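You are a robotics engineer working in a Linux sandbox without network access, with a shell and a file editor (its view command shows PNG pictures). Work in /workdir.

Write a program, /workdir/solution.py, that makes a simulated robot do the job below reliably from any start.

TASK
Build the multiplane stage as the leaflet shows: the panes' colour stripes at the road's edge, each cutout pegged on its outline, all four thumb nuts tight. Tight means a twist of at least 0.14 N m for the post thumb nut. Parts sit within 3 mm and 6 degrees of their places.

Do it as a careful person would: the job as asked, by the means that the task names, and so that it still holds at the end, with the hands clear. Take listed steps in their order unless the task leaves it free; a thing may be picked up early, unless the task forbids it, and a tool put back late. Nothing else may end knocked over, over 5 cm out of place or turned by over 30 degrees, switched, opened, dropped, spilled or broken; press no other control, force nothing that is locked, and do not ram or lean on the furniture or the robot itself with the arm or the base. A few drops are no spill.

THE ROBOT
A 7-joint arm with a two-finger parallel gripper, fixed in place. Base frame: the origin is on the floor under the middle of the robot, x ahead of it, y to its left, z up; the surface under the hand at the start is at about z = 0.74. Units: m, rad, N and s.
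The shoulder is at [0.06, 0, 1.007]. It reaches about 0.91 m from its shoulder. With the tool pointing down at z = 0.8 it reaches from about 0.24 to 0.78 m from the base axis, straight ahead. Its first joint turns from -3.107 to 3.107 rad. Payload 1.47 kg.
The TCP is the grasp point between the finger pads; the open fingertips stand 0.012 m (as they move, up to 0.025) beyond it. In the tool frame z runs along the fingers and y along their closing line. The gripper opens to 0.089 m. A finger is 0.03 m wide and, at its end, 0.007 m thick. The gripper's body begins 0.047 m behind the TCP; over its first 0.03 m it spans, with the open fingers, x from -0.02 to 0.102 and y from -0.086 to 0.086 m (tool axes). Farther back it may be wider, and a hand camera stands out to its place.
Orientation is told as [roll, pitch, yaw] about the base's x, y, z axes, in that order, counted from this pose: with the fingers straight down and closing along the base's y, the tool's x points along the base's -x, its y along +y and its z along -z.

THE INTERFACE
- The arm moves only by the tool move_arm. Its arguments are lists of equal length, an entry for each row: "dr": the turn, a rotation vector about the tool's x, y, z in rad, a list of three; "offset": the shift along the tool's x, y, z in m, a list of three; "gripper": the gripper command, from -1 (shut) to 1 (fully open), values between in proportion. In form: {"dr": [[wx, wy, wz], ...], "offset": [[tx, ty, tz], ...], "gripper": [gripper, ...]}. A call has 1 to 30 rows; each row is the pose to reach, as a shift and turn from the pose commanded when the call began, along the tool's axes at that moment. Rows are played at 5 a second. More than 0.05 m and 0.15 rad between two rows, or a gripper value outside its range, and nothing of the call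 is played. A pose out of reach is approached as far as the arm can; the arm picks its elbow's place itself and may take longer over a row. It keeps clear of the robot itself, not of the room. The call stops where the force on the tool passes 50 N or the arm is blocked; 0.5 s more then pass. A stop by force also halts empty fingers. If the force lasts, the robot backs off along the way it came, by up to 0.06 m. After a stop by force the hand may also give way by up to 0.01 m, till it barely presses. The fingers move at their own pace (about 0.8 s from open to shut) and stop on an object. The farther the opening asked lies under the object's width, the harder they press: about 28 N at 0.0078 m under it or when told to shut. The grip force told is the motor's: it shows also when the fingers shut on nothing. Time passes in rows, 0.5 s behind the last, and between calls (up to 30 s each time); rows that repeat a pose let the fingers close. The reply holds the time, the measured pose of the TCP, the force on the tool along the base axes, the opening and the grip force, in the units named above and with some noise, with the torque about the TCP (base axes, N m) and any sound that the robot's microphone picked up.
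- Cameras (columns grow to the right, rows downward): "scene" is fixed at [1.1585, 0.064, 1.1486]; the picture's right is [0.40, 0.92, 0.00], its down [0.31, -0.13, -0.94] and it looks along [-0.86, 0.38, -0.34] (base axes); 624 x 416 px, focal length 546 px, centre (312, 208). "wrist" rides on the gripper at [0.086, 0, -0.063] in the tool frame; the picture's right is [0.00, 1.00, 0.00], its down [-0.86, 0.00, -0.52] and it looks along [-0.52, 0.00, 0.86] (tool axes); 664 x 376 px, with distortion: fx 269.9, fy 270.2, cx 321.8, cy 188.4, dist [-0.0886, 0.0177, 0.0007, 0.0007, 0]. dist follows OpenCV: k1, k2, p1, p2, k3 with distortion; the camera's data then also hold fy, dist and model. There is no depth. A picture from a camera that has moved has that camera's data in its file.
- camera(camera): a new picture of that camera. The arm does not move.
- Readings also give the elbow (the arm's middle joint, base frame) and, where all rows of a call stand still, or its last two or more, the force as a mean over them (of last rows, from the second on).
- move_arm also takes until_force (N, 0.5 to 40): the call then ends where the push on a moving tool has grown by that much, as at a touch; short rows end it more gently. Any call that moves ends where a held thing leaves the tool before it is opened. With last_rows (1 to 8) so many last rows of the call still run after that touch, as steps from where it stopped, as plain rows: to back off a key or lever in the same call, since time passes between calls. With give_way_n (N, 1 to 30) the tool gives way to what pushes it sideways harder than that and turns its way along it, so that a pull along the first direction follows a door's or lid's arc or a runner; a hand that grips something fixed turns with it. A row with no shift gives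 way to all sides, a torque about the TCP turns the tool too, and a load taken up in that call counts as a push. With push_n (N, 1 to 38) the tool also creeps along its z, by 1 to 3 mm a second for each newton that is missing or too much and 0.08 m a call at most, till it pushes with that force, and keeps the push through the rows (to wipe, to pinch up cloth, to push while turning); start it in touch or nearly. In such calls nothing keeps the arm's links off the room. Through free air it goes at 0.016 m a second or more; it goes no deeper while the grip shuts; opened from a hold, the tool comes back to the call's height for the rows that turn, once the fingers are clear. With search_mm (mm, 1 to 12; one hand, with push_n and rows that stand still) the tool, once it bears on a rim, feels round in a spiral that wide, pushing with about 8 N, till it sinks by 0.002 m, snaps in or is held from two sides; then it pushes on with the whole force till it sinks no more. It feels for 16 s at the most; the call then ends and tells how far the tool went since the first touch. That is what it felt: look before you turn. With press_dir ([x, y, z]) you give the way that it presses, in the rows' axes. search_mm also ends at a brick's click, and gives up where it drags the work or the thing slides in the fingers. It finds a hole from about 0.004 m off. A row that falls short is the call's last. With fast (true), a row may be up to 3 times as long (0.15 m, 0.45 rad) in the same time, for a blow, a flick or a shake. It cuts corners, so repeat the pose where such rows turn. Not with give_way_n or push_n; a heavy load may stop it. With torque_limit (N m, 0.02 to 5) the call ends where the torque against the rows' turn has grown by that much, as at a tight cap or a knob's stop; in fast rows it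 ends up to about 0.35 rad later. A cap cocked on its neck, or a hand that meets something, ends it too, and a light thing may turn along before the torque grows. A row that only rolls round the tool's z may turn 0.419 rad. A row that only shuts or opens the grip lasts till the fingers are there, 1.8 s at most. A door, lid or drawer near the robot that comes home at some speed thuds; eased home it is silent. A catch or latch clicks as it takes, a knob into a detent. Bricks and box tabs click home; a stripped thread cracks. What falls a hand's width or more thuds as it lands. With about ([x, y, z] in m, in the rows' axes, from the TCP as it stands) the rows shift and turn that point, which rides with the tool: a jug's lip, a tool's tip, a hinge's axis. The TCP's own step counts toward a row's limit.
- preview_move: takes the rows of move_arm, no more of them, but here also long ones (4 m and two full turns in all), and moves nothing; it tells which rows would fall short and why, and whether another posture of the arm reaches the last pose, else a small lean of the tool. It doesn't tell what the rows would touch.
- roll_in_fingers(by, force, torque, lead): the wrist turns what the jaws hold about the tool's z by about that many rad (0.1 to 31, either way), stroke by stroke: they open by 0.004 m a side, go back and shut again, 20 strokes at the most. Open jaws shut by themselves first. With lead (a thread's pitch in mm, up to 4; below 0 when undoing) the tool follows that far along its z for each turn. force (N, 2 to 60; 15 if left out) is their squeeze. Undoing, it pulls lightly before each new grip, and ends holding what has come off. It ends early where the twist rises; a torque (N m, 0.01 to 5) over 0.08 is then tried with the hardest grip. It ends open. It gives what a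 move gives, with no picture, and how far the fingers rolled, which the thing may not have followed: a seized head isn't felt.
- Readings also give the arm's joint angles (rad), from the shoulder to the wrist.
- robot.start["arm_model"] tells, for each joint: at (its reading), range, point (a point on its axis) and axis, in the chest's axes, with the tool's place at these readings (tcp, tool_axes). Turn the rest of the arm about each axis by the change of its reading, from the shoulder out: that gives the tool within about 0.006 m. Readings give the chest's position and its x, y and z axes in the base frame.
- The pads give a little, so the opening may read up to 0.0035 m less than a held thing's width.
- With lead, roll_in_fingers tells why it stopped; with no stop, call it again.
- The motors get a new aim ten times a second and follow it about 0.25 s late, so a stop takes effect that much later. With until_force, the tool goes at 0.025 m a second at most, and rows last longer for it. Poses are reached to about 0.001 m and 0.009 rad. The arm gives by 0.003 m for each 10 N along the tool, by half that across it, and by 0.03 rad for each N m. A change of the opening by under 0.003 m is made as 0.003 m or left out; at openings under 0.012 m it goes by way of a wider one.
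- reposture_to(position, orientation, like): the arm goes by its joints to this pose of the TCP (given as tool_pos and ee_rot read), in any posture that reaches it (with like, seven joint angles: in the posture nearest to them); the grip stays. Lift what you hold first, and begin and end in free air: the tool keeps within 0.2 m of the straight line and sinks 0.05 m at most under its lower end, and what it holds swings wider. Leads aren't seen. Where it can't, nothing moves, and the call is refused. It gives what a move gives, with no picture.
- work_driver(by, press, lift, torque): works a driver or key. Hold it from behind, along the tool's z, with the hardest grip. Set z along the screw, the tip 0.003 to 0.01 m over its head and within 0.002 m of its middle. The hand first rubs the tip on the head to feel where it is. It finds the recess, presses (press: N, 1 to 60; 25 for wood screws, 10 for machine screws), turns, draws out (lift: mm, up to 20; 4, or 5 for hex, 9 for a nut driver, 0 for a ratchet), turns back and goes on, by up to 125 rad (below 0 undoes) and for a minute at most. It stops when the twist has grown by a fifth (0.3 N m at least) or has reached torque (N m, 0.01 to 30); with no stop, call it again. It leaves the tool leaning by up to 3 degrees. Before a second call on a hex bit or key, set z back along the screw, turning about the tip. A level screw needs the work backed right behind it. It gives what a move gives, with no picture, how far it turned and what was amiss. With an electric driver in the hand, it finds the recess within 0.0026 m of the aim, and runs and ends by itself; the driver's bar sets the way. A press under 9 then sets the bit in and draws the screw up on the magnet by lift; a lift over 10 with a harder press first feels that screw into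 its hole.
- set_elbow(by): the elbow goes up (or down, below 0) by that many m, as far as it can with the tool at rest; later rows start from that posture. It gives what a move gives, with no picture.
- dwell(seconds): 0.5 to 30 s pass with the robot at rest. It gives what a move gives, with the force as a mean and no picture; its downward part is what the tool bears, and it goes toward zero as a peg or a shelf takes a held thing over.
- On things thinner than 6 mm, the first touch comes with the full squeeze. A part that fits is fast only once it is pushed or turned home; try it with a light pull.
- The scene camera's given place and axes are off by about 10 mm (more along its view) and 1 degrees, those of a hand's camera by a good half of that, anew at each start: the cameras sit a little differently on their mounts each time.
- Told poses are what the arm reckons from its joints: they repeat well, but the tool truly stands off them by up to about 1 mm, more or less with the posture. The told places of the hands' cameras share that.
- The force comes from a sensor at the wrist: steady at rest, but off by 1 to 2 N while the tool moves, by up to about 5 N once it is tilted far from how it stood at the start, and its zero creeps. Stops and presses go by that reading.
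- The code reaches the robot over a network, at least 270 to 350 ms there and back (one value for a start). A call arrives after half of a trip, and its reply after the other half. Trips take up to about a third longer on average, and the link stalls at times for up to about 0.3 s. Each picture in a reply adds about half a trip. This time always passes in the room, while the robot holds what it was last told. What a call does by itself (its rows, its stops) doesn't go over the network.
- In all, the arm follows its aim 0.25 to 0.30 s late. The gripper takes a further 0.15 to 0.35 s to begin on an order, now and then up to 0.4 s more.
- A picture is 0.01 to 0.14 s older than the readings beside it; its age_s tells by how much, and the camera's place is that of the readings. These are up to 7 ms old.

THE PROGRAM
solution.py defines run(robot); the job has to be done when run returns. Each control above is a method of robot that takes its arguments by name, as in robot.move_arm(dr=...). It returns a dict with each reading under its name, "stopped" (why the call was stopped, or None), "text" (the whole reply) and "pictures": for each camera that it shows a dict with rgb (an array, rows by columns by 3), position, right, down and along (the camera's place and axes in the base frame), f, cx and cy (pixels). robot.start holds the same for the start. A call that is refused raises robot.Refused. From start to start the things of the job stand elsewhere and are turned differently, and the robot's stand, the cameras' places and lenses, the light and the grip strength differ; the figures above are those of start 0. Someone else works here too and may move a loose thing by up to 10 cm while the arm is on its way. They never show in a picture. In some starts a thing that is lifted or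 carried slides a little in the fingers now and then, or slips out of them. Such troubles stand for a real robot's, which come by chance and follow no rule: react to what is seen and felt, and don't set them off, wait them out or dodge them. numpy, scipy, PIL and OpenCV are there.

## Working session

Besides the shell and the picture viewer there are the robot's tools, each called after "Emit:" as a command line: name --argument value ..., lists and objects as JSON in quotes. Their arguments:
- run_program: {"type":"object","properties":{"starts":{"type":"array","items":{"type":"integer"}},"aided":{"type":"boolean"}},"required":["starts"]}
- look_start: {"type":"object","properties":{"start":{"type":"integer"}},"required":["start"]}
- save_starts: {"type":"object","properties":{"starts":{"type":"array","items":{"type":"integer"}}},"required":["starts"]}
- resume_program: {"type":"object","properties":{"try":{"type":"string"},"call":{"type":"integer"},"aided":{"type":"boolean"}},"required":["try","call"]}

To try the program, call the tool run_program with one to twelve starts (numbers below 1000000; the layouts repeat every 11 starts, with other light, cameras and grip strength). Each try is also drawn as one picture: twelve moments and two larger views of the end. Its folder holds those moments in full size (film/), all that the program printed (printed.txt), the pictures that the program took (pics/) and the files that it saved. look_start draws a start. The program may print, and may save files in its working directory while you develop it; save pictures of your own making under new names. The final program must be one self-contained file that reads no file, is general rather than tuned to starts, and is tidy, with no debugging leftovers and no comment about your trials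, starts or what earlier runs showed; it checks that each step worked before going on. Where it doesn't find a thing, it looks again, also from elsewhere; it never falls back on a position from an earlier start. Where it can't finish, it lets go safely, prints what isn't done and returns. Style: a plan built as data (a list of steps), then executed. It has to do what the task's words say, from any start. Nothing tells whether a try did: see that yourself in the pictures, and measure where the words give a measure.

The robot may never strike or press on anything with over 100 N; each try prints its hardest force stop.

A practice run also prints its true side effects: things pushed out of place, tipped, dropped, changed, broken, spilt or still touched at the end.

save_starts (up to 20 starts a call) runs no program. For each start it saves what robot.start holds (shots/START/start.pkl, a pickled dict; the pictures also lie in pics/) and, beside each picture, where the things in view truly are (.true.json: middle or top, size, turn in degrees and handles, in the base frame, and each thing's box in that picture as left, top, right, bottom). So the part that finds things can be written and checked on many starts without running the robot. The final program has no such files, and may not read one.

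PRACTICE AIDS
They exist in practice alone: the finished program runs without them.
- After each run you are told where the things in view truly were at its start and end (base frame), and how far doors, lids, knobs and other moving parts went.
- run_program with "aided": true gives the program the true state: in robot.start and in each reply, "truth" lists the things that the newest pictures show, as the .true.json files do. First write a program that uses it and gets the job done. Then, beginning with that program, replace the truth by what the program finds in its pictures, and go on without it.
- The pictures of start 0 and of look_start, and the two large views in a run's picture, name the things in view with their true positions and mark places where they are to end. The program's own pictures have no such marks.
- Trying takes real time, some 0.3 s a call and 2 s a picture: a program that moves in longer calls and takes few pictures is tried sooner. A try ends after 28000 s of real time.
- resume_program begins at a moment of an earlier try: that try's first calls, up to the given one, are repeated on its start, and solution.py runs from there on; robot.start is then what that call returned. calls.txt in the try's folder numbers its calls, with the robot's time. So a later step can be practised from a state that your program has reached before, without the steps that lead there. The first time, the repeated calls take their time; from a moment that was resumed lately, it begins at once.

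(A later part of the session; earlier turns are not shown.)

```bash
cd /workdir; cat src/10_core.py src/20_shapes.py
```

```text
import copy
import itertools
from collections import Counter, namedtuple
from functools import cached_property

import cv2
import numpy as np
from scipy import ndimage
from scipy.spatial import cKDTree
from scipy.spatial.transform import Rotation

MM = 0.001
DEG = np.pi / 180
UP = np.array([0.0, 0.0, 1.0])


# ---------------------------------------------------------------- poses (4 x 4)

def pose(xyz=(0, 0, 0), turn=(0, 0, 0)):
    """A pose from a place and a rotation vector or matrix."""
    T = np.eye(4)
    turn = np.asarray(turn, float)
    T[:3, :3] = turn if turn.ndim == 2 else cv2.Rodrigues(turn)[0]
    T[:3, 3] = xyz
    return T


def flat(x, y, z, yaw=0.0):
    return pose((x, y, z), (0, 0, yaw))


def inv(T):
    return pose(-T[:3, :3].T @ T[:3, 3], T[:3, :3].T)


def apply(T, points):
    return np.asarray(points) @ T[:3, :3].T + T[:3, 3]


def rotvec(R):
    return Rotation.from_matrix(R[:3, :3]).as_rotvec()


def nudged(T, shift=(0, 0, 0), turn=(0, 0, 0)):
    """T shifted, and turned about its own origin, along the outer axes."""
    return pose(T[:3, 3] + shift, pose(turn=turn)[:3, :3] @ T[:3, :3])


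def raised(T, by):
    return nudged(T, (0, 0, by))


def difference(A, B):
    """The shift and turn that nudge B onto A."""
    return np.r_[A[:3, 3] - B[:3, 3], rotvec(A[:3, :3] @ B[:3, :3].T)]


def wrap(angle):
    return (angle + np.pi) % (2 * np.pi) - np.pi


def yaw_of(T):
    return np.arctan2(T[1, 0] - T[0, 1], T[0, 0] + T[1, 1])


def tilt_of(T):
    return np.arccos(min(1.0, abs(T[2, 2])))


def unit(v):
    v = np.asarray(v, float)
    return v / np.maximum(np.linalg.norm(v, axis=-1, keepdims=True), 1e-12)


# ---------------------------------------------------------------- pictures

class View:
    """A picture with its camera. `eye` is the camera's true pose in its told pose."""

    def __init__(self, picture, eye=None):
        self.image = np.asarray(picture["rgb"], np.float32)
        axes = np.array([picture["right"], picture["down"], picture["along"]], float).T
        self.told = pose(picture["position"], Rotation.from_matrix(axes).as_matrix())
        self.eye = np.eye(4) if eye is None else eye
        self.focal = np.array([picture["f"], picture.get("fy", picture["f"])], float)
        self.centre = np.array([picture["cx"], picture["cy"]], float) - 0.5
        self.lens = np.array(picture.get("dist", np.zeros(5)), float)
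        self.clear_to = np.full(self.image.shape[:2], np.inf, np.float32)

    @property
    def pose(self):
        return self.told @ self.eye

    @property
    def place(self):
        return self.pose[:3, 3]

    def project(self, points):
        """Pixels of points in the base frame; far off the picture for those behind it."""
        q = apply(inv(self.pose), points)
        depth = np.maximum(q[..., 2], 1e-4)
        x, y = np.clip(q[..., 0] / depth, -3, 3), np.clip(q[..., 1] / depth, -3, 3)
        k1, k2, p1, p2, k3 = self.lens
        r2 = x * x + y * y
        scale = 1 + r2 * (k1 + r2 * (k2 + r2 * k3))
        bent = np.stack([x * scale + 2 * p1 * x * y + p2 * (r2 + 2 * x * x),
                         y * scale + p1 * (r2 + 2 * y * y) + 2 * p2 * x * y], -1)
        return np.where((r2 < 4)[..., None], bent * self.focal + self.centre, -999.0)

    def rays(self, pixels):
        pixels = np.asarray(pixels, float)
        K = np.array([[self.focal[0], 0, self.centre[0]], [0, self.focal[1], self.centre[1]], [0, 0, 1]])
        xy = cv2.undistortPointsIter(pixels.reshape(-1, 1, 2), K, self.lens, None, None, (3, 20, 1e-6))
        rays = np.c_[xy.reshape(-1, 2), np.ones(len(xy))] @ self.pose[:3, :3].T
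        return unit(rays).reshape(pixels.shape[:-1] + (3,))

    def on_level(self, pixels, z):
        rays = self.rays(pixels)
        return self.place + rays * ((z - self.place[2]) / np.minimum(rays[..., 2], -1e-3))[..., None]

    @cached_property
    def ray_grid(self):
        rows, columns = self.clear_to.shape
        return self.rays(np.stack(np.meshgrid(np.arange(0.5, columns, 2), np.arange(0.5, rows, 2)), -1))

    def hidden_by(self, T, boxes):
        """A copy that doesn't see behind the boxes, which are given by their low and high corners in T."""
        inverse = 1 / (self.ray_grid @ T[:3, :3] + 1e-9).astype(np.float32).transpose(2, 0, 1)
        nearest = np.full(inverse.shape[1:], np.inf, np.float32)
        for corners in (boxes - apply(inv(T), self.place)).astype(np.float32):
            a, b = corners[:, :, None, None] * inverse
            enter, leave = np.minimum(a, b).max(0), np.maximum(a, b).min(0)
            nearest = np.where((enter < leave) & (enter > 0), np.minimum(nearest, enter), nearest)
        view = copy.copy(self)
        view.clear_to = np.minimum(self.clear_to, cv2.resize(nearest, self.clear_to.shape[::-1], interpolation=cv2.INTER_NEAREST))
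        return view

    def shows(self, points, pixels=None, margin=3):
        pixels = self.project(points) if pixels is None else pixels
        rows, columns = self.clear_to.shape
        u, v = np.rint(pixels[..., 0]).astype(int), np.rint(pixels[..., 1]).astype(int)
        inside = (u >= margin) & (u < columns - margin) & (v >= margin) & (v < rows - margin)
        distance = np.linalg.norm(points - self.place, axis=-1)
        return inside & (distance < self.clear_to[np.clip(v, 0, rows - 1), np.clip(u, 0, columns - 1)] + 2 * MM)

    def sample(self, pixels, image=None, how=cv2.INTER_LINEAR):
        pixels = pixels.astype(np.float32)
        return cv2.remap(self.image if image is None else image, pixels[..., 0], pixels[..., 1],
                         how, borderMode=cv2.BORDER_REPLICATE)


# ---------------------------------------------------------------- edge models and their fit

STEP, BRIGHT_LINE, DARK_INSIDE, BRIGHT_INSIDE = range(4)


def circle(x, y, radius, start=0.0, end=360.0, count=32):
    angles = np.linspace(start, end, count, endpoint=end - start < 360) * DEG
    return np.c_[x + radius * np.cos(angles), y + radius * np.sin(angles)]


def rectangle(x, y, length, width):
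    return np.array([(-1, -1), (1, -1), (1, 1), (-1, 1)]) * (length / 2, width / 2) + (x, y)


def walk(corners, spacing, closed=True):
    """Evenly spaced points along a polygon, and its direction at each."""
    corners = np.asarray(corners, float)
    corners = np.vstack([corners, corners[:1]]) if closed else corners
    sides = np.diff(corners, axis=0)
    ends = np.r_[0, np.cumsum(np.linalg.norm(sides, axis=1))]
    count = max(2, round(ends[-1] / spacing))
    s = (np.arange(count) + 0.5) * ends[-1] / count
    index = np.searchsorted(ends, s) - 1
    along = unit(sides)[index]
    return corners[index] + along * (s - ends[index])[:, None], along


class Edges:
    """Points on a thing's edges. Polygons are given anticlockwise, in mm."""

    def __init__(self):
        self.point, self.along = np.zeros((0, 3)), np.zeros((0, 3))
        self.faces, self.kind, self.weight = np.zeros((0, 2, 3)), np.zeros(0, int), np.zeros(0)

    def add(self, point, along, face_a, face_b, kind, weight):
        count = len(point)
        faces = np.stack([np.broadcast_to(f, (count, 3)) for f in (face_a, face_b)], 1)
        self.point = np.vstack([self.point, point * MM])
        self.along = np.vstack([self.along, np.broadcast_to(along, (count, 3))])
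        self.faces = np.vstack([self.faces, faces])
        self.kind = np.r_[self.kind, np.full(count, kind)]
        self.weight = np.r_[self.weight, np.full(count, weight)]
        return self

    def marking(self, corners, z, kind=STEP, closed=True, spacing=2.0, weight=1.0):
        """Something printed on, or cut into, a face that looks up."""
        xy, along = walk(corners, spacing, closed)
        return self.add(np.c_[xy, np.full(len(xy), z)], np.c_[along, np.zeros(len(xy))], UP, UP, kind, weight)

    def prism(self, corners, foot, top, spacing=2.0, foot_weight=0.3):
        xy, along = walk(corners, spacing)
        along = np.c_[along, np.zeros(len(xy))]
        outward = np.cross(along, UP)
        self.add(np.c_[xy, np.full(len(xy), top)], along, UP, outward, STEP, 1.0)
        return self.add(np.c_[xy, np.full(len(xy), foot)], along, -UP, outward, STEP, foot_weight)

    def seen(self, T, view):
        """Which points a view shows, their pixels, and the picture's direction across the edge."""
        points = apply(T, self.point)
        sight = unit(apply(inv(T), view.place) - self.point)
        pixels = view.project(points)
        facing = np.einsum("nij,nj->ni", self.faces, sight).max(1) > 0.25
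        index = np.flatnonzero(facing & view.shows(points, pixels))
        ahead = view.project(points[index] + 0.3 * MM * self.along[index] @ T[:3, :3].T)
        along = unit(ahead - pixels[index])
        return index, pixels[index], np.c_[-along[:, 1], along[:, 0]]


def feel_edges(view, pixels, outward, kind, reach):
    """For each point, the shift in pixels to its likeliest edge, and that edge's contrast."""
    steps = np.arange(-2 * reach - 5, 2 * reach + 6) * 0.5
    along = outward[:, ::-1] * (1, -1)
    line = pixels[:, None] + steps[None, :, None] * outward[:, None]
    profile = sum(view.sample(line + side * along[:, None], how=cv2.INTER_CUBIC) for side in (-1, 0, 1)) / 3
    profile = ndimage.gaussian_filter1d(profile, 0.8, axis=1)
    slope = profile[:, 4:-2] - profile[:, 2:-4]
    ridge = profile[:, 3:-3] - np.maximum(profile[:, 6:], profile[:, :-6])
    bump = profile[:, 3:-3] - (profile[:, 6:] + profile[:, :-6]) / 2
    kind = kind[:, None]
    response = np.select(
        [kind == BRIGHT_LINE, kind == DARK_INSIDE, kind == BRIGHT_INSIDE],
        [bump.mean(2) * (ridge.mean(2) > -0.3 * bump.mean(2)), slope.mean(2), -slope.mean(2)],
        np.sqrt((slope ** 2).mean(2)))
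    response = np.maximum(response, 0)
    steps = steps[4:-4]
    left, middle, right = response[:, :-2], response[:, 1:-1], response[:, 2:]
    merit = np.sqrt(middle) * (middle >= left) * (middle > right) * np.exp(-0.7 * (steps / reach) ** 2)
    rows, best = np.arange(len(merit)), merit.argmax(1)
    a, b, c = left[rows, best], middle[rows, best], right[rows, best]
    shift = steps[best] + 0.25 * np.clip((a - c) / np.minimum(a - 2 * b + c, -1e-6), -1, 1)
    return shift, b * (merit[rows, best] > 0)


class Fit:
    """A fitted pose: `score` is the share of the edges in view that lie on edges of the pictures."""

    def __init__(self, T, score, count, spread):
        self.T, self.score, self.count, self.spread = T, score, count, spread


def fit_edges(edges, T, views, sigma, reaches=(6, 4, 3, 2, 2), prior=None, axes=np.eye(3), eye_sigma=None):
    """Moves the pose T till the edges lie on those of the views. `sigma` tells how far, along and
    about the axes, it may well be from the prior. Each of several views may be a little off its
    told place. With eye_sigma the camera's mount is fitted too."""
    prior, count = T if prior is None else prior, len(views)
    slack = np.zeros((count, 3))
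    stiffness = np.diag(1 / np.r_[sigma, eye_sigma or [1e-6] * 6, [0.5 * MM if count > 1 else 1e-6] * (3 * count)] ** 2)
    stiffness[:6, :6] = np.kron(np.eye(2), axes) @ stiffness[:6, :6] @ np.kron(np.eye(2), axes.T)
    for reach in reaches:
        rows, shifts, trusts, weights = [], [], [], []
        for k, view in enumerate(views):
            seeming = nudged(T, slack[k])
            index, pixels, outward = edges.seen(seeming, view)
            if len(index) < 3:
                continue
            shift, contrast = feel_edges(view, pixels, outward, edges.kind[index], reach)
            points = apply(seeming, edges.point[index])
            push = ((view.project(points[:, None] + 1e-5 * np.eye(3)) - pixels[:, None]) @ outward[..., None])[..., 0] / 1e-5
            row = np.zeros((len(index), len(stiffness)))
            row[:, :3] = row[:, 12 + 3 * k:15 + 3 * k] = push
            row[:, 3:6] = np.cross(points - seeming[:3, 3], push)
            if eye_sigma:
                row[:, 6:12] = -np.c_[push, np.cross(points - view.place, push)] @ np.kron(np.eye(2), view.pose[:3, :3])
            rows.append(row)
            shifts.append(shift)
            trusts.append(contrast ** 2 / (contrast ** 2 + 5.0 ** 2))
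            weights.append(edges.weight[index])
        if not rows:
            return Fit(T, 0.0, 0, np.asarray(sigma, float))
        J, shift, trust, weight = (np.concatenate(a) for a in (rows, shifts, trusts, weights))
        offset = np.r_[difference(T, prior), difference(views[0].eye, np.eye(4)) * bool(eye_sigma), slack.ravel()]
        step = np.zeros(len(offset))
        for width in np.array([1.0, 0.6, 0.4, 0.3]) * reach:
            w = weight * trust / (1 + ((shift - J @ step) / width) ** 2) ** 2 / reach ** 2
            information = J.T @ (J * w[:, None]) + stiffness
            step = np.linalg.solve(information, J.T @ (w * shift) - stiffness @ offset)
        T, slack = nudged(T, step[:3], step[3:6]), slack + step[12:].reshape(-1, 3)
        if eye_sigma:
            views[0].eye[:] = views[0].eye @ pose(step[6:9], step[9:12])
    agreement = trust * np.exp(-0.5 * ((shift - J @ step) / 0.6) ** 2)
    return Fit(T, weight @ agreement / weight.sum(), weight.sum(), np.sqrt(np.diag(np.linalg.inv(information)))[:6])


# ---------------------------------------------------------------- the kit (mm)
# A part's frame lies in the middle of its upper face; the stage's y points from the road to the sky.

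TABLE_Z = 0.740
MAT_THICKNESS, PLATE_THICKNESS, PANE_THICKNESS = 9.0, 10.0, 3.0
MAT_Z = TABLE_Z + MAT_THICKNESS * MM
POST_X, POST_Y, POST_HEIGHT = 74.0, 48.0, 88.0
CUTOUT_THICKNESS, PEG_LENGTH = 8.0, 6.0
GRIP_X, GRIP_WIDTH, GRIP_LENGTH, GRIP_HEIGHT = 97.0, 12.0, 34.0, 13.0
NUT_RADIUS, NUT_HEIGHT = 10.15, 13.0


def inside(corners, spacing, margin=0.0):
    """A grid of points within a polygon, at least `margin` from its rim."""
    corners = np.asarray(corners, np.float32)
    axes = [np.arange(-(size // spacing) / 2, (size // spacing) / 2 + 0.1) * spacing + middle for size, middle
            in zip(np.ptp(corners, axis=0) - 2 * margin, (corners.min(0) + corners.max(0)) / 2)]
    return np.array([(x, y) for x in axes[0] for y in axes[1]
                     if cv2.pointPolygonTest(corners, (float(x), float(y)), True) >= margin - 1e-3])


def scattered(corners, count):
    """So many points, spread over a polygon and clear of its rim."""
    area = cv2.contourArea(np.asarray(corners, np.float32))
    points = inside(corners, np.sqrt(area / count) / 3, margin=min(2.5, np.ptp(corners, axis=0).min() / 2.2))
    chosen = [points[0]]
    while len(chosen) < count:
        chosen.append(points[np.linalg.norm(points[:, None] - chosen, axis=2).min(1).argmax()])
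    return np.array(chosen)


def at_height(xy, z):
    return np.c_[xy, np.full(len(xy), z)] * MM


def shell(corners, foot, top, spacing=4.0):
    """Points over the top and the sides of a prism."""
    rim = walk(corners, spacing)[0]
    levels = np.linspace(foot, top, int((top - foot) // (2 * spacing)) + 2)
    return np.vstack([at_height(inside(corners, spacing), top)] + [at_height(rim, z) for z in levels])


class Grasp:
    """Fingers closing along `angle` on a width, about a point, with the tips `depth` under the top."""

    def __init__(self, x, y, z, angle, width, depth, cost=0.0):
        self.point, self.angle = np.array([x, y, z]) * MM, angle * DEG
        self.width, self.depth, self.cost = width * MM, depth * MM, cost


class Shape:
    """A kind of part: its edges, its body, its coloured patches, and the ways to take it. `folds`
    tells at how many yaws it looks the same, and `boxes` hold what can't be seen through."""

    def __init__(self, name, kind, height, edges, body, patches, grasps, folds=1):
        self.name, self.kind, self.height = name, kind, height * MM
        self.edges, self.body, self.grasps, self.folds = edges, body, grasps, folds
        self.radius = np.linalg.norm(body[:, :2], axis=1).max()
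        self.hides_pegs = kind == "cutout" and folds > 1
        self.bounds = self.boxes = np.array([[body.min(0), body.max(0)]])
        spots = [(colour, at_height(scattered(corners, count), z)) for colour, corners, z, count in patches]
        self.spots = np.vstack([points for _, points in spots])
        self.spot_colours = [colour for colour, points in spots for _ in points]


def base_shape():
    x = np.linspace(-63, 63, 43)
    edges = Edges().marking(np.c_[x, -13.85 + 4.1 * np.sin((x + 15.1) * 2 * np.pi / 101.4)], 0, closed=False)
    edges.marking([(-63, -25.4), (63, -25.4)], 0, closed=False, spacing=3)
    edges.marking([(65.1, -23), (65.1, 58.2), (-65.1, 58.2), (-65.1, -23)], 0, closed=False, spacing=3)
    for middle in np.arange(-2, 3) * 26.1 - 0.55:
        edges.marking([(middle - 6, -47.3), (middle + 6, -47.3)], 0, BRIGHT_LINE, closed=False)
        for side in (-1, 1):
            end = middle + side * 7.3
            edges.marking([(end, -47.3 - side * 0.3), (end, -47.3 + side * 0.3)], 0, BRIGHT_INSIDE, closed=False)
    plate = rectangle(0, 0, 169.6, 119.6)
    edges.marking(plate, 0, spacing=4, weight=0.4)
    posts = [shell(circle(sx * POST_X, sy * POST_Y, 3, count=8), 0, POST_HEIGHT, 3) for sx in (-1, 1) for sy in (-1, 1)]
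    patches = [("sky", rectangle(0, 28, 124, 54), 0, 16), ("hill", rectangle(0, -21, 124, 6), 0, 6),
               ("road", rectangle(0, -36, 124, 14), 0, 6), ("mat", rectangle(0, -74, 170, 12), 0, 6)]
    return Shape("base", "base", PLATE_THICKNESS, edges, np.vstack(posts + [shell(plate, -PLATE_THICKNESS, 0)]), patches, [])


def riser_shape(name, colour, height):
    bar = rectangle(0, 0, 18, 118)
    edges = Edges().prism(bar, -height, 0, spacing=3)
    for side in (-1, 1):
        edges.marking(circle(0, side * POST_Y, 3.8), 0, DARK_INSIDE, spacing=1.2)
    grasps = [Grasp(0, y, 0, 0, 18, 13, abs(y) / 15) for y in (0, -12, 12, -24, 24, -36, 36, -48, 48)]
    patches = [(colour, rectangle(0, 0, 16, 84), 0, 14)] + [("hole", circle(0, side * POST_Y, 3), 0, 2) for side in (-1, 1)]
    return Shape(name, "riser", height, edges, shell(bar, -height, 0), patches, grasps, folds=2)


def cutout_shape(name, outline, pegs, patches, grasps, prints=(), folds=1):
    edges = Edges().prism(outline, -CUTOUT_THICKNESS, 0, spacing=1.5, foot_weight=0.7)
    for corners, closed in prints:
        edges.marking(corners, 0, closed=closed, spacing=1.5)
    height = CUTOUT_THICKNESS + PEG_LENGTH
    body = np.vstack([shell(outline, -CUTOUT_THICKNESS, 0, 3), at_height(pegs, -height)])
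    shape = Shape(name, "cutout", height, edges, body, [(colour, corners, 0, 20) for colour, corners in patches],
                  [Grasp(x, y, 0, angle, width, 6, cost) for x, y, angle, width, cost in grasps], folds)
    shape.outline, shape.pegs = np.asarray(outline, float), np.asarray(pegs, float)
    return shape


def pane_shape(name, colour, outlines):
    edges, body, patches = Edges(), [shell(rectangle(0, 0, 208, 120), -PANE_THICKNESS, 0)], []
    for side in (-1, 1):
        grip = rectangle(side * GRIP_X, 0, GRIP_WIDTH, GRIP_LENGTH)
        edges.prism(grip, 0, GRIP_HEIGHT, spacing=2.5, foot_weight=0.5)
        body.append(shell(grip, 0, GRIP_HEIGHT))
        patches.append((colour, grip, GRIP_HEIGHT, 8))
    stripe = rectangle(0, -56, 52, 3.6)
    edges.marking(stripe, 0, spacing=2.5)
    for shape, place in outlines:
        edges.marking(shape.outline + place, 0, BRIGHT_LINE, spacing=2.5)
    grasps = [Grasp(side * GRIP_X, 0, GRIP_HEIGHT, 0, GRIP_WIDTH, 11.5) for side in (-1, 1)]
    shape = Shape(name, "pane", PANE_THICKNESS, edges, np.vstack(body), patches + [(colour, stripe, 0, 5)], grasps)
    shape.boxes = np.array([[grip.min(0), grip.max(0)] for grip in body[1:]])
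    return shape


def nut_shape():
    rim = circle(0, 0, NUT_RADIUS)
    edges = Edges().prism(circle(0, 0, 9.9), -11, -0.2, spacing=2, foot_weight=0.3)
    edges.marking(circle(0, 0, 3.1), 0, DARK_INSIDE, spacing=0.8)
    grasps = [Grasp(0, 0, 0, angle, 2 * NUT_RADIUS, 10) for angle in range(0, 180, 15)]
    return Shape("thumb nut", "nut", NUT_HEIGHT, edges, shell(rim, -NUT_HEIGHT, 0, 3), [("brass", rim, 0, 12), ("hole", circle(0, 0, 2), 0, 2)], grasps, folds=0)


def kit():
    disc, crown = circle(0, 0, 16), circle(0, 7, 17)
    tree = np.vstack([circle(0, 7, 17, -76.4, 256.4), [(-4, -24), (4, -24)]])
    cloud = np.vstack([circle(14, -3.5, 10, -90, 105, 14), circle(0, 0.9, 12.6, 34, 146, 10),
                       circle(-14, -3.5, 10, 75, 270, 14)])
    house = [(-18, -23), (18, -23), (18, 5.7), (0, 23), (-18, 5.7)]
    house_prints = [(rectangle(side * 10.1, -2.3, 7.5, 7.7), True) for side in (-1, 1)] + [
        ([(3.8, -22), (3.8, -9.6), (-3.8, -9.6), (-3.8, -22)], False), ([(-16, 5.7), (16, 5.7)], False)]
    ramp = [(-23, -14), (23, -14), (23, 14), (13.1, 14), (-23, -8.9)]
    cat = [(-16.6, -24), (15.4, -24), (17.5, 4.5), (1.5, 24), (-17.5, 24)]
    shapes = [
        base_shape(), nut_shape(),
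        riser_shape("tall riser", "wood", 30), riser_shape("medium riser", "brown", 24),
        riser_shape("low riser", "black", 18),
        cutout_shape("sun", disc, [(-8, 0), (8, 0)], [("yellow", disc)],
                     [(0, 0, angle, 32, 0) for angle in range(0, 180, 15)], folds=2),
        cutout_shape("cloud", cloud, [(-11, -3.5), (11, -3.5)], [("white", cloud)],
                     [(0, 0, 90, 27, 0), (0, -3.5, 0, 48, 1)]),
        cutout_shape("tree", tree, [(-9, 7), (9, 7)], [("green", crown)],
                     [(0, 7, angle, 34, abs(angle) / 40) for angle in (0, -15, 15, -28, 28)] + [(0, 0, 90, 48, 1)],
                     [(circle(0, 7, 17, 259, 281, 3), False)]),
        cutout_shape("house", house, [(-10, -6.5), (10, -6.5)], [("red", rectangle(0, -8.6, 36, 28.7))],
                     [(0, -6.5, 0, 36, 0), (0, 0, 90, 46, 1)], house_prints),
        cutout_shape("ramp", ramp, [(-11.7, -7), (11.7, -7)], [("orange", ramp)],
                     [(15, 0, 90, 28, 0), (0, -11, 0, 46, 0.5)]),
        cutout_shape("cat", cat, [(-9.5, -10.5), (9, -10.5)], [("cream", cat)],
                     [(-3, 0, 90, 48, 0), (0.2, -3, 1, 34.6, 0.3)])]
    shapes = {shape.name: shape for shape in shapes}
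    for colour, outlines in OUTLINES.items():
        name = f"{colour} pane"
        shapes[name] = pane_shape(name, colour, [(shapes[cutout], place) for cutout, place in outlines.items()])
    return shapes


OUTLINES = {"blue": {"sun": (36.0, 32.4), "cloud": (-29.7, 31.0)},
            "green": {"tree": (40.0, -0.4), "house": (-38.0, 3.7)},
            "purple": {"ramp": (31.0, -35.2), "cat": (-15.3, -18.2)}}
SHAPES = kit()
```

```bash
cd /workdir; cat src/22_plan.py src/25_search.py src/27_judge.py
```

```text
# ---------------------------------------------------------------- the plan (mm)
# Each step names a part and the place of its upper face on the stage, in the leaflet's order.

Step = namedtuple("Step", "part x y z")
PLAN = [
    Step("tall riser", POST_X, 0, 30),
    Step("tall riser", -POST_X, 0, 30),
    Step("blue pane", 0, 0, 33),
    Step("sun", *OUTLINES["blue"]["sun"], 41),
    Step("cloud", *OUTLINES["blue"]["cloud"], 41),
    Step("medium riser", POST_X, 0, 57),
    Step("medium riser", -POST_X, 0, 57),
    Step("green pane", 0, 0, 60),
    Step("tree", *OUTLINES["green"]["tree"], 68),
    Step("house", *OUTLINES["green"]["house"], 68),
    Step("low riser", POST_X, 0, 78),
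    Step("low riser", -POST_X, 0, 78),
    Step("purple pane", 0, 0, 81),
    Step("ramp", *OUTLINES["purple"]["ramp"], 89),
    Step("cat", *OUTLINES["purple"]["cat"], 89),
    Step("thumb nut", -POST_X, -POST_Y, 94),
    Step("thumb nut", POST_X, POST_Y, 94),
    Step("thumb nut", -POST_X, POST_Y, 94),
    Step("thumb nut", POST_X, -POST_Y, 94),
]


def seat_of(step):
    return flat(step.x * MM, step.y * MM, step.z * MM)


def entry_of(step):
    """How far over its seat a part meets the posts or the pane."""
    shape = SHAPES[step.part]
    return PEG_LENGTH * MM if shape.kind == "cutout" else (POST_HEIGHT - step.z) * MM + shape.height


# ---------------------------------------------------------------- searching pictures

PALETTE = {
    "sky": [(185, 218, 238), (215, 235, 248)], "hill": [(179, 201, 154)], "road": [(156, 155, 156)],
    "mat": [(97, 127, 110)], "hole": [(20, 14, 6), (48, 42, 34)],
    "wood": [(223, 186, 139)], "brown": [(144, 107, 84)], "black": [(62, 61, 61), (98, 96, 96)],
    "yellow": [(245, 215, 62), (200, 170, 38)], "white": [(241, 241, 236)], "green": [(92, 154, 96)], "red": [(195, 69, 64), (160, 42, 40)],
    "orange": [(237, 145, 71)], "cream": [(236, 226, 204)], "blue": [(62, 108, 178), (100, 135, 180)],
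    "purple": [(132, 90, 171)], "brass": [(125, 100, 38), (198, 160, 68), (240, 222, 125), (245, 243, 210)]}
CELL, LEVEL, DIRECTIONS = 3 * MM, 6 * MM, 8


def likeness(rgb, colour):
    """How well pixels match a colour, from 0 to 1; hue counts for more than brightness."""
    logs = np.log(np.maximum(rgb, 0) + 20)
    best = 0
    for sample in np.log(np.array(PALETTE[colour], np.float32) + 20):
        offset = logs - sample
        brightness = offset.mean(-1)
        hue = ((offset - brightness[..., None]) ** 2).sum(-1) / (0.075 + 0.13 * np.linalg.norm(sample - sample.mean())) ** 2
        best = np.maximum(best, np.exp(-0.5 * (hue + (brightness / 0.27) ** 2)))
    return best


class Chart:
    """A level rectangle about a frame, each place as the most upright view shows it. Its layers
    tell where there is each colour and each direction of edge."""

    def __init__(self, views, frame, size):
        x, y = ((np.arange(round(side / CELL)) + 0.5) * CELL - side / 2 for side in size)
        self.points = apply(frame, np.stack(np.broadcast_arrays(x[None], y[:, None], 0.0), -1))
        picture, upright = np.zeros((3 * len(y), 3 * len(x), 3), np.float32), np.zeros((len(y), len(x)))
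        for view in views:
            pixels = view.project(self.points)
            sight = view.place - self.points
            merit = view.shows(self.points, pixels, margin=6) * sight[..., 2] ** 2 / (sight ** 2).sum(-1) ** 1.25
            better = np.kron(merit > upright, np.ones((3, 3), bool))
            picture[better] = view.sample(cv2.resize(pixels, None, fx=3, fy=3))[better]
            upright = np.maximum(upright, merit)
        self.picture = cv2.GaussianBlur(picture, (0, 0), 0.6)
        self.colours, self.shown = self.picture[1::3, 1::3], upright > 0
        roots = np.sqrt(np.maximum(self.picture, 0))
        dx, dy = (cv2.Sobel(roots, cv2.CV_32F, *order) / 8 for order in ((1, 0), (0, 1)))
        cosine, sine, power = (dx * dx - dy * dy).mean(2), 2 * (dx * dy).mean(2), (dx * dx + dy * dy).mean(2)
        self.layers = {}
        for k in range(DIRECTIONS):
            angle = 2 * np.pi * k / DIRECTIONS
            across = np.maximum(-(cosine * np.cos(angle) + sine * np.sin(angle)) / (power + 1e-9), 0)
            response = (across ** 2 * power / (power + 0.22 ** 2)).astype(np.float32)
            self.layers[k] = (255 * self.shown * cv2.dilate(response, np.ones((4, 4)))[1::3, 1::3]).astype(np.uint16)

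    def layer(self, key):
        if key not in self.layers:
            self.layers[key] = (255 * self.shown * likeness(self.colours, key)).astype(np.uint16)
        return self.layers[key]


class Search:
    """Looks for shapes in some views, within a rectangle about a frame."""

    def __init__(self, views, frame, size):
        self.views, self.frame, self.size, self.charts = views, frame, size, {}

    def chart(self, z):
        level = round(z / LEVEL)
        if level not in self.charts:
            self.charts[level] = Chart(self.views, flat(*self.frame[:2, 3], level * LEVEL, yaw_of(self.frame)), self.size)
        return self.charts[level]

    def mean(self, points, keys, z, yaw, border):
        """For each place of a template, the mean of the layers under its points."""
        rows, columns = np.array(self.chart(z).shown.shape) - 2 * border
        total = np.zeros((rows, columns), np.uint16)
        cells = np.rint(apply(flat(0, 0, 0, yaw), points)[:, :2] / CELL).astype(int) + border
        for (i, j), height, key in zip(cells.tolist(), points[:, 2].tolist(), keys):
            total += self.chart(z + height).layer(key)[j:j + rows, i:i + columns]
        return total * np.float32(1 / (255 * len(points)))

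    def find(self, shape, z, count):
        """The likeliest places of a shape that lies flat with its top at z. Each is a score and
        the poses at the yaws that suit it best."""
        upper = np.flatnonzero(shape.edges.faces[:, 0, 2] > 0)
        upper = upper[::int(np.ceil(len(upper) / 70))]
        points, along = shape.edges.point[upper], shape.edges.along[upper]
        radius = np.linalg.norm(np.vstack([points, shape.spots])[:, :2], axis=1).max()
        border = int(radius / CELL) + 2
        span = 2 * np.pi / shape.folds if shape.folds else 0
        best, best_yaw = 0, 0
        for yaw in np.linspace(0, span, int(span * radius / (1.3 * CELL)) + 1, endpoint=False):
            directions = np.rint((np.arctan2(along[:, 1], along[:, 0]) + yaw) * DIRECTIONS / np.pi).astype(int) % DIRECTIONS
            score = (self.mean(points, directions.tolist(), z, yaw, border)
                     * self.mean(shape.spots, shape.spot_colours, z, yaw, border))
            best_yaw, best = np.where(score > best, yaw, best_yaw), np.maximum(score, best)
        peaks = np.argwhere((best == ndimage.maximum_filter(best, 7)) & (best > 0.04))
        peaks = sorted(map(tuple, peaks), key=lambda peak: -best[peak])[:count]
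        places = self.chart(z).points[border:, border:]
        return [(best[peak], flat(*places[peak][:2], z, best_yaw[peak] + yaw_of(self.frame))) for peak in peaks]


CLEAR, DOUBTFUL = 0.55, 0.36


def best_views(views, point, count):
    """Those of the views that show the point best."""
    views = [view for view in views if view.shows(point[None])[0]]
    return sorted(views, key=lambda view: np.linalg.norm((view.place - point) * (1, 1, 0.6)))[:count]


def colour_match(shape, T, views):
    """How well the shape's patches have their colours at this pose, from 0 to 1."""
    points, colours, matches = apply(T, shape.spots), np.array(shape.spot_colours), []
    for view in views:
        pixels = view.project(points)
        rgb, shown = view.sample(pixels[None])[0], view.shows(points, pixels)
        matches += [likeness(rgb[shown & (colours == colour)], colour) for colour in set(colours)]
    matches = np.concatenate(matches) if matches else []
    return np.mean(matches) if len(matches) > 3 else 0.0


def sighting(shape, guess, views, sigma=(6 * MM,) * 3 + (0.25,) * 3, reaches=(7, 5, 4, 3, 2, 2), **options):
    """Fits a shape that lies near the guess; the fit's `merit` takes in its colours too."""
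    fit = fit_edges(shape.edges, guess, views, sigma, reaches, **options)
    in_view = min(1.0, fit.count / (0.25 * shape.edges.weight.sum()))
    fit.merit = fit.score * np.sqrt(colour_match(shape, fit.T, views)) * in_view
    return fit


def postures(shape, T):
    """The ways in which a part may lie where a flat one seems to: cutouts tip over on their pegs."""
    if shape.kind != "cutout":
        return [T]
    middle = flat(0, 0, -CUTOUT_THICKNESS / 2 * MM)
    return [T @ middle @ flat(0, 0, -abs(tip) * 0.012, yaw) @ pose(turn=(tip, 0, 0)) @ inv(middle)
            for yaw in np.arange(0, 360 / shape.folds, 30) * DEG for tip in (-0.5, 0, 0.5)]


def examine(shape, guesses, views, tries=30):
    """The best fit of a shape about the guesses. Till it is a clear one, it is shaken and fitted anew."""
    views, chance = best_views(views, guesses[0][:3, 3], 3), np.random.default_rng(len(views))
    if len(guesses) > 3:
        rough = [sighting(shape, T, views[:2], reaches=(7, 5, 3, 2)) for T in guesses]
        guesses = [fit.T for fit in sorted(rough, key=lambda fit: -fit.merit)[:3]]
    fits = [sighting(shape, T, views) for T in guesses]
    turn = min(0.25, 6 * MM / shape.radius)
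    for k in range(tries):
        fits = sorted(fits, key=lambda fit: -fit.merit)[:3]
        if fits[0].merit > CLEAR + 0.12 or fits[0].merit > CLEAR and k > tries / 4:
            break
        shaken = nudged(fits[k % len(fits)].T, chance.normal(0, 4 * MM, 3), chance.normal(0, turn, 3))
        fits.append(sighting(shape, shaken, views))
    return max(fits, key=lambda fit: fit.merit)


def overlap(shape_a, A, shape_b, B):
    """Whether two parts would take up the same room at these poses."""
    a, b = apply(A, shape_a.spots), apply(B, shape_b.spots)
    return np.mean(np.linalg.norm(a[:, None] - b, axis=2).min(1) < 7 * MM) > 0.3


def pick_out(search, shape, count, levels, taken):
    """So many fits of a shape as the search finds, up to count, apart from the taken (shape, pose)."""
    places = sorted((place for z in levels for place in search.find(shape, z, count + 6)), key=lambda place: -place[0])
    fits = []

    def is_free(T):
        return not any(overlap(shape, T, *other) for other in taken + [(shape, fit.T) for fit in fits])

    for thorough in (False, True):
        doubtful = []
        for _, T in places[:None if not thorough else 2 * count + 6]:
            if len(fits) < count and is_free(T):
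                fit = examine(shape, postures(shape, T) if thorough else [T], search.views, 30 if thorough else 4)
                (fits if fit.merit > CLEAR and is_free(fit.T) else doubtful).append(fit)
    for fit in sorted(doubtful, key=lambda fit: -fit.merit):
        if len(fits) < count and fit.merit > DOUBTFUL and is_free(fit.T):
            fits.append(fit)
    return fits


def resting(shape, T):
    """A fitted pose without a tilt that is only noise. A disc gets the axis that it's tipped about as its x."""
    if tilt_of(T) < (0.2 if shape.kind == "nut" else 0.04):
        return flat(*T[:3, 3], yaw_of(T))
    if shape.hides_pegs and tilt_of(T) > 0.2:
        axis = np.cross(UP, T[:3, 2]) @ T[:3, :3]
        return T @ flat(0, 0, 0, wrap(2 * np.arctan2(axis[1], axis[0])) / 2)
    return T
```

```bash
cd /workdir; cat src/30_arm.py src/40_world.py
```

```text
# ---------------------------------------------------------------- the arm

FINGERS_DOWN = np.diag([-1.0, 1.0, -1.0])
MOUNT = pose((0.086, 0, -0.063), [[0, -0.8558, -0.5173], [1, 0, 0], [0, -0.5173, 0.8558]])
SHOULDER = np.array([0.06, 0.0, 1.007])
ARM_LENGTH, WRIST_OFFSET, HAND_LENGTH = 0.6487, 0.076, 0.2467
FULL_OPENING, FINGER_WIDTH = 0.089, 0.030
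# A finger's thickness between two distances from its tip, and the corners of the gripper's parts, in mm.
FINGER_PROFILE = np.array([(7, 0, 5), (10, 5, 10), (14, 10, 24), (18, 24, 36), (22, 36, 45), (28, 45, 52),
                           (40, 52, 59), (53, 59, 110)]) * MM
BODY_BOXES = np.array([((-22, -53, -80), (22, 53, -46)), ((-32, -53, -100), (32, 53, -62)),
                       ((-58, -20, -125), (0, 20, -80)), ((-42, -53, -290), (42, 53, -100)),
                       ((66, -20, -100), (112, 20, -50)), ((30, -8, -145), (95, 8, -75))]) * MM
FELL_SHORT = "the arm fell short"


class Trouble(Exception):
    """A step did not come off."""


class Rethink(Trouble):
    """A step has to be planned anew, though nothing has been touched."""


def tool_axes(yaw, lean=0.0, roll=0.0):
    """Fingers down at this yaw, leaning towards the camera's side, and rolled towards one finger."""
    return Rotation.from_euler("yxz", (lean, roll, yaw)).as_matrix() @ FINGERS_DOWN


def tool_yaw(T):
    return yaw_of(T[:3, :3] @ FINGERS_DOWN)


def bearing(point):
    return np.arctan2(point[1] - SHOULDER[1], point[0] - SHOULDER[0])


def tip_reach(opening):
    """How far the fingertips stand beyond the TCP."""
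    return np.sqrt(0.056 ** 2 - ((opening - 0.017) / 2) ** 2) - 0.0313


def wrist_pose(T):
    """The reach to spare for a tool pose, and about where the last joint then stands."""
    flange = T[:3, 3] - HAND_LENGTH * T[:3, 2] - SHOULDER
    outward = unit(flange - (flange @ T[:3, 2]) * T[:3, 2])
    spare = ARM_LENGTH - np.linalg.norm(flange - WRIST_OFFSET * outward)
    return spare, np.arctan2(-outward @ T[:3, 1], outward @ T[:3, 0])


def can_reach(T, spare=0.004, twist=2.5):
    left, angle = wrist_pose(T)
    return left >= spare and abs(angle) <= twist


def drawn_in(T, spare=0.006):
    """The pose, shifted towards the robot as far as is needed to reach it."""
    for _ in range(4):
        missing = spare - wrist_pose(T)[0]
        if missing > 0:
            towards = unit((T[:3, 3] - HAND_LENGTH * T[:3, 2] - SHOULDER) * (1, 1, 0))
            T = nudged(T, -missing * towards)
    return T


def unwound_yaw(T):
    """The tool's yaw, counted so that it changes evenly within the range of the last joint."""
    middle = bearing(T[:3, 3] - HAND_LENGTH * T[:3, 2]) - np.pi
    return middle + wrap(tool_yaw(T) - middle)


def finger_boxes(opening):
    """The fingers as boxes in the tool's frame."""
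    thickness, start, end = FINGER_PROFILE.T
    tip, inner, half = tip_reach(opening), np.full(len(start), opening / 2), np.full(len(start), FINGER_WIDTH / 2)
    outer = np.minimum(inner + thickness, 0.087)
    return np.vstack([np.stack([np.c_[-half, low, tip - end], np.c_[half, high, tip - start]], 1)
                      for low, high in ((inner, outer), (-outer, -inner))])


def lowest(T, boxes):
    """The height of the lowest corner of boxes that ride with the pose."""
    return T[2, 3] + (boxes * T[2, :3]).min(1).sum(1).min()


def overlook(point, yaw, lean, distance):
    """A tool pose whose camera sees the point from this far, clear of the fingers."""
    for yaw, lean in [(yaw, lean)] + [(bearing(point) - np.pi, more * DEG) for more in (20, 30, 40, 50)]:
        axes = tool_axes(yaw, lean)
        T = pose(point - axes @ apply(MOUNT, distance * unit((0, -0.17, 1))), axes)
        if can_reach(T, spare=-0.03):
            break
    return drawn_in(T)


def between(A, B, pivot=(0, 0, 0), step=0.04, turn=0.13):
    """Tool poses from A to B. The pivot, a point that rides with the tool, goes straight."""
    yaw_a, yaw_b = unwound_yaw(A), unwound_yaw(B)
    lean_a, lean_b = (flat(0, 0, 0, -yaw)[:3, :3] @ T[:3, :3] for yaw, T in ((yaw_a, A), (yaw_b, B)))
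    tilt, start, end = rotvec(lean_a.T @ lean_b), apply(A, pivot), apply(B, pivot)
    angle = np.hypot(yaw_b - yaw_a, np.linalg.norm(tilt))
    count = int(max(1, np.ceil((np.linalg.norm(end - start) + angle * np.linalg.norm(pivot)) / step),
                    np.ceil(angle / turn)))
    poses = []
    for share in np.arange(1, count) / count:
        axes = flat(0, 0, 0, yaw_a + share * (yaw_b - yaw_a))[:3, :3] @ lean_a @ pose(turn=share * tilt)[:3, :3]
        poses.append(pose(start + share * (end - start) - axes @ pivot, axes))
    return poses + [B]


class Arm:
    """Moves by poses in the base frame, and keeps track of the pose last commanded."""

    def __init__(self, robot):
        self.robot, self.reading = robot, robot.start
        self.eye, self.gain, self.bias = np.eye(4), 1.0, np.zeros(6)
        self.width = FULL_OPENING
        self.first_view = self.look()
        self.aim = self.T

    @property
    def told(self):
        return pose(self.reading["tool_pos"], Rotation.from_euler("xyz", self.reading["ee_rot"]).as_matrix() @ FINGERS_DOWN)

    @property
    def T(self):
        return nudged(self.told, self.bias[:3], self.bias[3:])

    @property
    def opening(self):
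        return self.reading["opening"]

    def view_of(self, picture):
        view = View(picture, self.eye)
        view.image, view.tool = view.image * self.gain, view.told @ inv(MOUNT)
        self.bias = difference(view.tool, self.told)
        return view.hidden_by(view.tool, np.vstack([finger_boxes(self.opening + MM), BODY_BOXES[:1]]))

    def look(self):
        return self.view_of(self.robot.camera(camera="wrist")["pictures"]["wrist"])

    def adopt(self, reply):
        """Takes over the reply of a call that moved the tool by itself."""
        self.reading = reply
        self.aim = self.T
        return reply

    def play(self, poses, **options):
        """One call that plays the poses as rows."""
        rows = [inv(self.aim) @ T for T in poses]
        grip = float(np.clip(2 * self.width / FULL_OPENING - 1, -1, 1))
        self.reading = self.robot.move_arm(dr=[rotvec(row).tolist() for row in rows],
                                           offset=[row[:3, 3].tolist() for row in rows],
                                           gripper=[grip] * len(rows), **options)
        start, self.aim = self.aim, poses[-1]
        way = self.aim[:3, 3] - start[:3, 3]
        if self.reading["stopped"]:
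            self.aim = nudged(start, unit(way) * (unit(way) @ (self.T[:3, 3] - start[:3, 3])))
        error = difference(self.T, self.aim)
        if np.linalg.norm(error[:3]) > 4 * MM or np.linalg.norm(error[3:]) > 0.025:
            log("off aim", error * 1000, self.reading["text"][-420:-120])
            self.aim = self.T
            return self.reading["stopped"] or (FELL_SHORT if "out of reach" in self.reading["text"] else None)
        if not options and np.linalg.norm(way) > 0.03:
            self.aim = nudged(self.aim, 0.2 * error[:3], 0.2 * error[3:])
        return self.reading["stopped"]

    def follow(self, poses, **options):
        """Goes through closely spaced poses; returns why it was stopped, or None."""
        while poses:
            poses = between(self.aim, poses[0], step=0.049, turn=0.148) + poses[1:]
            stop = self.play(poses[:24], **options)
            if stop:
                return stop
            poses = poses[24:]
        return None

    def unwind(self):
        """Rolls the hand till its last joint stands in the middle of its range."""
        angle = self.reading["joint angles"][6]
        count = int(abs(angle) / 0.3) + 1
        self.play([self.aim @ flat(0, 0, 0, -angle * k / count) for k in range(1, count + 1)])

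    def straighten(self):
        """Brings the elbow back over the line to the hand if it has drifted aside. The hand has to be in free air."""
        q, T = self.reading["joint angles"], self.T
        heading = bearing(T[:3, 3] - HAND_LENGTH * T[:3, 2])
        if max(abs(q[0] - heading), abs(q[2])) > 0.7:
            like = [float(angle) for angle in (heading, q[1] * np.cos(q[2]), 0, q[3], 0, q[5], wrist_pose(T)[1])]
            self.move(drawn_in(raised(self.aim, 0.03)))
            try:
                self.adopt(self.robot.reposture_to(position=self.reading["tool_pos"], orientation=self.reading["ee_rot"], like=like))
            except self.robot.Refused:
                self.adopt(self.robot.set_elbow(by=0.2))
            log("straightened", q, self.reading["joint angles"], self.reading["stopped"])

    def move(self, *goals, pivot=(0, 0, 0), step=0.04, **options):
        """Goes through the goals in straight lines, drawing in what lies out of reach between them."""
        poses = [self.aim]
        for goal in goals:
            leg = between(poses[-1], goal, pivot, step)
            for T in [drawn_in(T, 0.002) for T in leg[:-1]] + [goal]:
                poses += between(poses[-1], T, step=0.049, turn=0.148)
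        return self.follow(poses[1:], **options)

    def slide(self, shift, force, step):
        """Shifts the tool slowly; tells whether it met something on the way."""
        count = int(np.ceil(np.linalg.norm(shift) / step))
        poses = [nudged(self.aim, np.asarray(shift) * k / count) for k in range(1, count + 1)]
        return self.follow(poses, until_force=force) is not None

    def set_opening(self, width):
        self.width = width
        self.follow([self.aim] * 2)

    def weigh(self):
        """The force on the tool at rest."""
        self.reading = self.robot.dwell(seconds=0.5)
        return np.array(self.reading["mean force"])

    def settle(self, goal, points, tolerance=0.45 * MM, tries=6):
        """Brings the points, which ride with the tool, sideways onto their places for the goal pose.
        The joints stick over short ways, so each correction is run up to from above."""
        for _ in range(tries):
            error = np.linalg.norm((apply(self.T, points) - apply(goal, points))[:, :2], axis=1).max()
            if error < tolerance and abs(self.T[2, 3] - goal[2, 3]) < 1.5 * MM:
                break
            miss, offset = difference(goal, self.T), difference(self.aim, self.T)
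            aim = nudged(self.aim, miss[:3] - 0.4 * offset[:3], miss[3:] - 0.4 * offset[3:])
            self.move(nudged(aim, (0, 0, 3 * MM), (0, 0, 0.012)), aim)
        return error


# ---------------------------------------------------------------- what stands where

BLOCK_HEIGHT = 8 * MM
LEAFLET_FOOT, LEAFLET_LEAN = 0.115, 62 * DEG
ROOM, LEAST_ROOM = 6 * MM, 1.5 * MM


class Part:
    """A part of the kit. `seat` is its place on the stage once it is built in."""

    def __init__(self, shape, T, seat=None):
        self.shape, self.T, self.seat, self.pegs_known = shape, T, seat, not shape.hides_pegs

    @property
    def points(self):
        return apply(self.T, self.shape.body)


class World:
    """The stage, the parts and the ground, as they were last seen, and where which grips have failed."""

    def __init__(self, stage):
        self.stage, self.parts, self.failures = stage, [], []
        self.ground, self.mat = np.zeros((0, 3)), np.zeros((0, 3))

    @property
    def built(self):
        return [part for part in self.parts if part.seat is not None]

    @property
    def loose(self):
        return [part for part in self.parts if part.seat is None]

    def move_stage(self, stage):
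        self.stage = stage
        for part in self.built:
            part.T = stage @ part.seat

    def chart_ground(self, search):
        """Maps the table, the mat, and the wooden blocks on which panes and cutouts wait."""
        chart = search.chart(MAT_Z)
        green = ndimage.binary_opening(chart.layer("mat") > 100, iterations=3)
        labels = ndimage.label(green)[0]
        cells = np.argwhere(green & (np.bincount(labels.ravel())[labels] > 800))[:, ::-1]
        if len(cells) < 5000:
            raise Trouble("the mat was not found")
        outline = np.rint(cv2.boxPoints(cv2.minAreaRect(cells.astype(np.float32)))).astype(np.int32)
        mat = cv2.fillConvexPoly(np.zeros(green.shape, np.uint8), outline, 1) > 0
        xy = chart.points[..., :2]
        solid = [part.points[:, :2] for part in self.parts if part.shape.kind != "pane"]
        covered = cKDTree(np.vstack(solid + [apply(self.stage, SHAPES["base"].body)[:, :2]])).query(xy)[0] < 5 * MM
        wood = search.chart(MAT_Z + BLOCK_HEIGHT).layer("wood") > 80
        blocks = ndimage.binary_opening(wood & ndimage.binary_erosion(mat, iterations=4) & ~covered, np.ones((2, 2)))
        self.ground = np.dstack([xy, np.where(mat, MAT_Z, TABLE_Z) + blocks * BLOCK_HEIGHT]).reshape(-1, 3)
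        self.mat = self.ground[ndimage.binary_erosion(mat, iterations=2).ravel()]

    def block(self, T, shape):
        """Notes that something stands where the shape would lie at this pose."""
        self.ground = np.vstack([self.ground, apply(raised(T, 0.01), shape.body)])

    def levels(self, shape, anywhere):
        """The heights at which the top of a loose part is likely to be, or may be at all."""
        grounds = [MAT_Z + BLOCK_HEIGHT] if shape.kind == "pane" else [MAT_Z + MM, TABLE_Z + MM]
        if anywhere:
            grounds += [MAT_Z + 0.015, MAT_Z + 0.03] + [part.T[2, 3] for part in self.built if part.shape.kind == "pane"][-1:]
            grounds += [self.stage[2, 3] + POST_HEIGHT * MM] * (shape.kind != "cutout")
        return [ground + shape.height for ground in grounds]

    def after(self, steps):
        """The world as it will be when these steps are done."""
        world, names = copy.copy(self), [step.part for step in steps]
        world.parts = self.built + [part for part in self.loose
                                    if names.count(part.shape.name) < sum(other.shape is part.shape for other in self.loose)]
        for step in steps:
            world.parts.append(Part(SHAPES[step.part], self.stage @ seat_of(step), seat_of(step)))
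        return world

    def intrusion(self, T, boxes=BODY_BOXES):
        """How far boxes that ride with the pose reach into the room where the leaflet may lean."""
        wall = self.stage @ pose((0, LEAFLET_FOOT, 0), (LEAFLET_LEAN, 0, 0))
        return max(0.0, -lowest(inv(wall) @ T, boxes))

    def obstacles(self, near, without=None):
        """Points on all that stands about a place."""
        points = [self.ground[np.abs(self.ground[:, :2] - near[:2]).max(1) < 0.14],
                  apply(self.stage, SHAPES["base"].body)] + [part.points for part in self.parts if part is not without]
        points = np.vstack(points)
        return points[np.linalg.norm(points[:, :2] - near[:2], axis=1) < 0.3]


def gap_to(T, boxes, points):
    """How near boxes that ride with the pose come to the points, up to ROOM."""
    local = apply(inv(T), points)
    local = local[((local > boxes[:, 0].min(0) - ROOM) & (local < boxes[:, 1].max(0) + ROOM)).all(1), None]
    outside = np.maximum(boxes[:, 0] - local, local - boxes[:, 1])
    return np.linalg.norm(np.maximum(outside, 0), axis=2).min(initial=ROOM)


def hand_gap(poses, opening, points, under):
    """How near the hand comes to the points at any of the poses. What stays so far under it doesn't count."""
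    fingers, gap = finger_boxes(opening), ROOM
    for T in poses:
        beside = points[points[:, 2] > lowest(T, fingers) - under]
        gap = min(gap, gap_to(T, fingers, beside), gap_to(T, BODY_BOXES, beside))
        if gap == 0:
            break
    return gap
```

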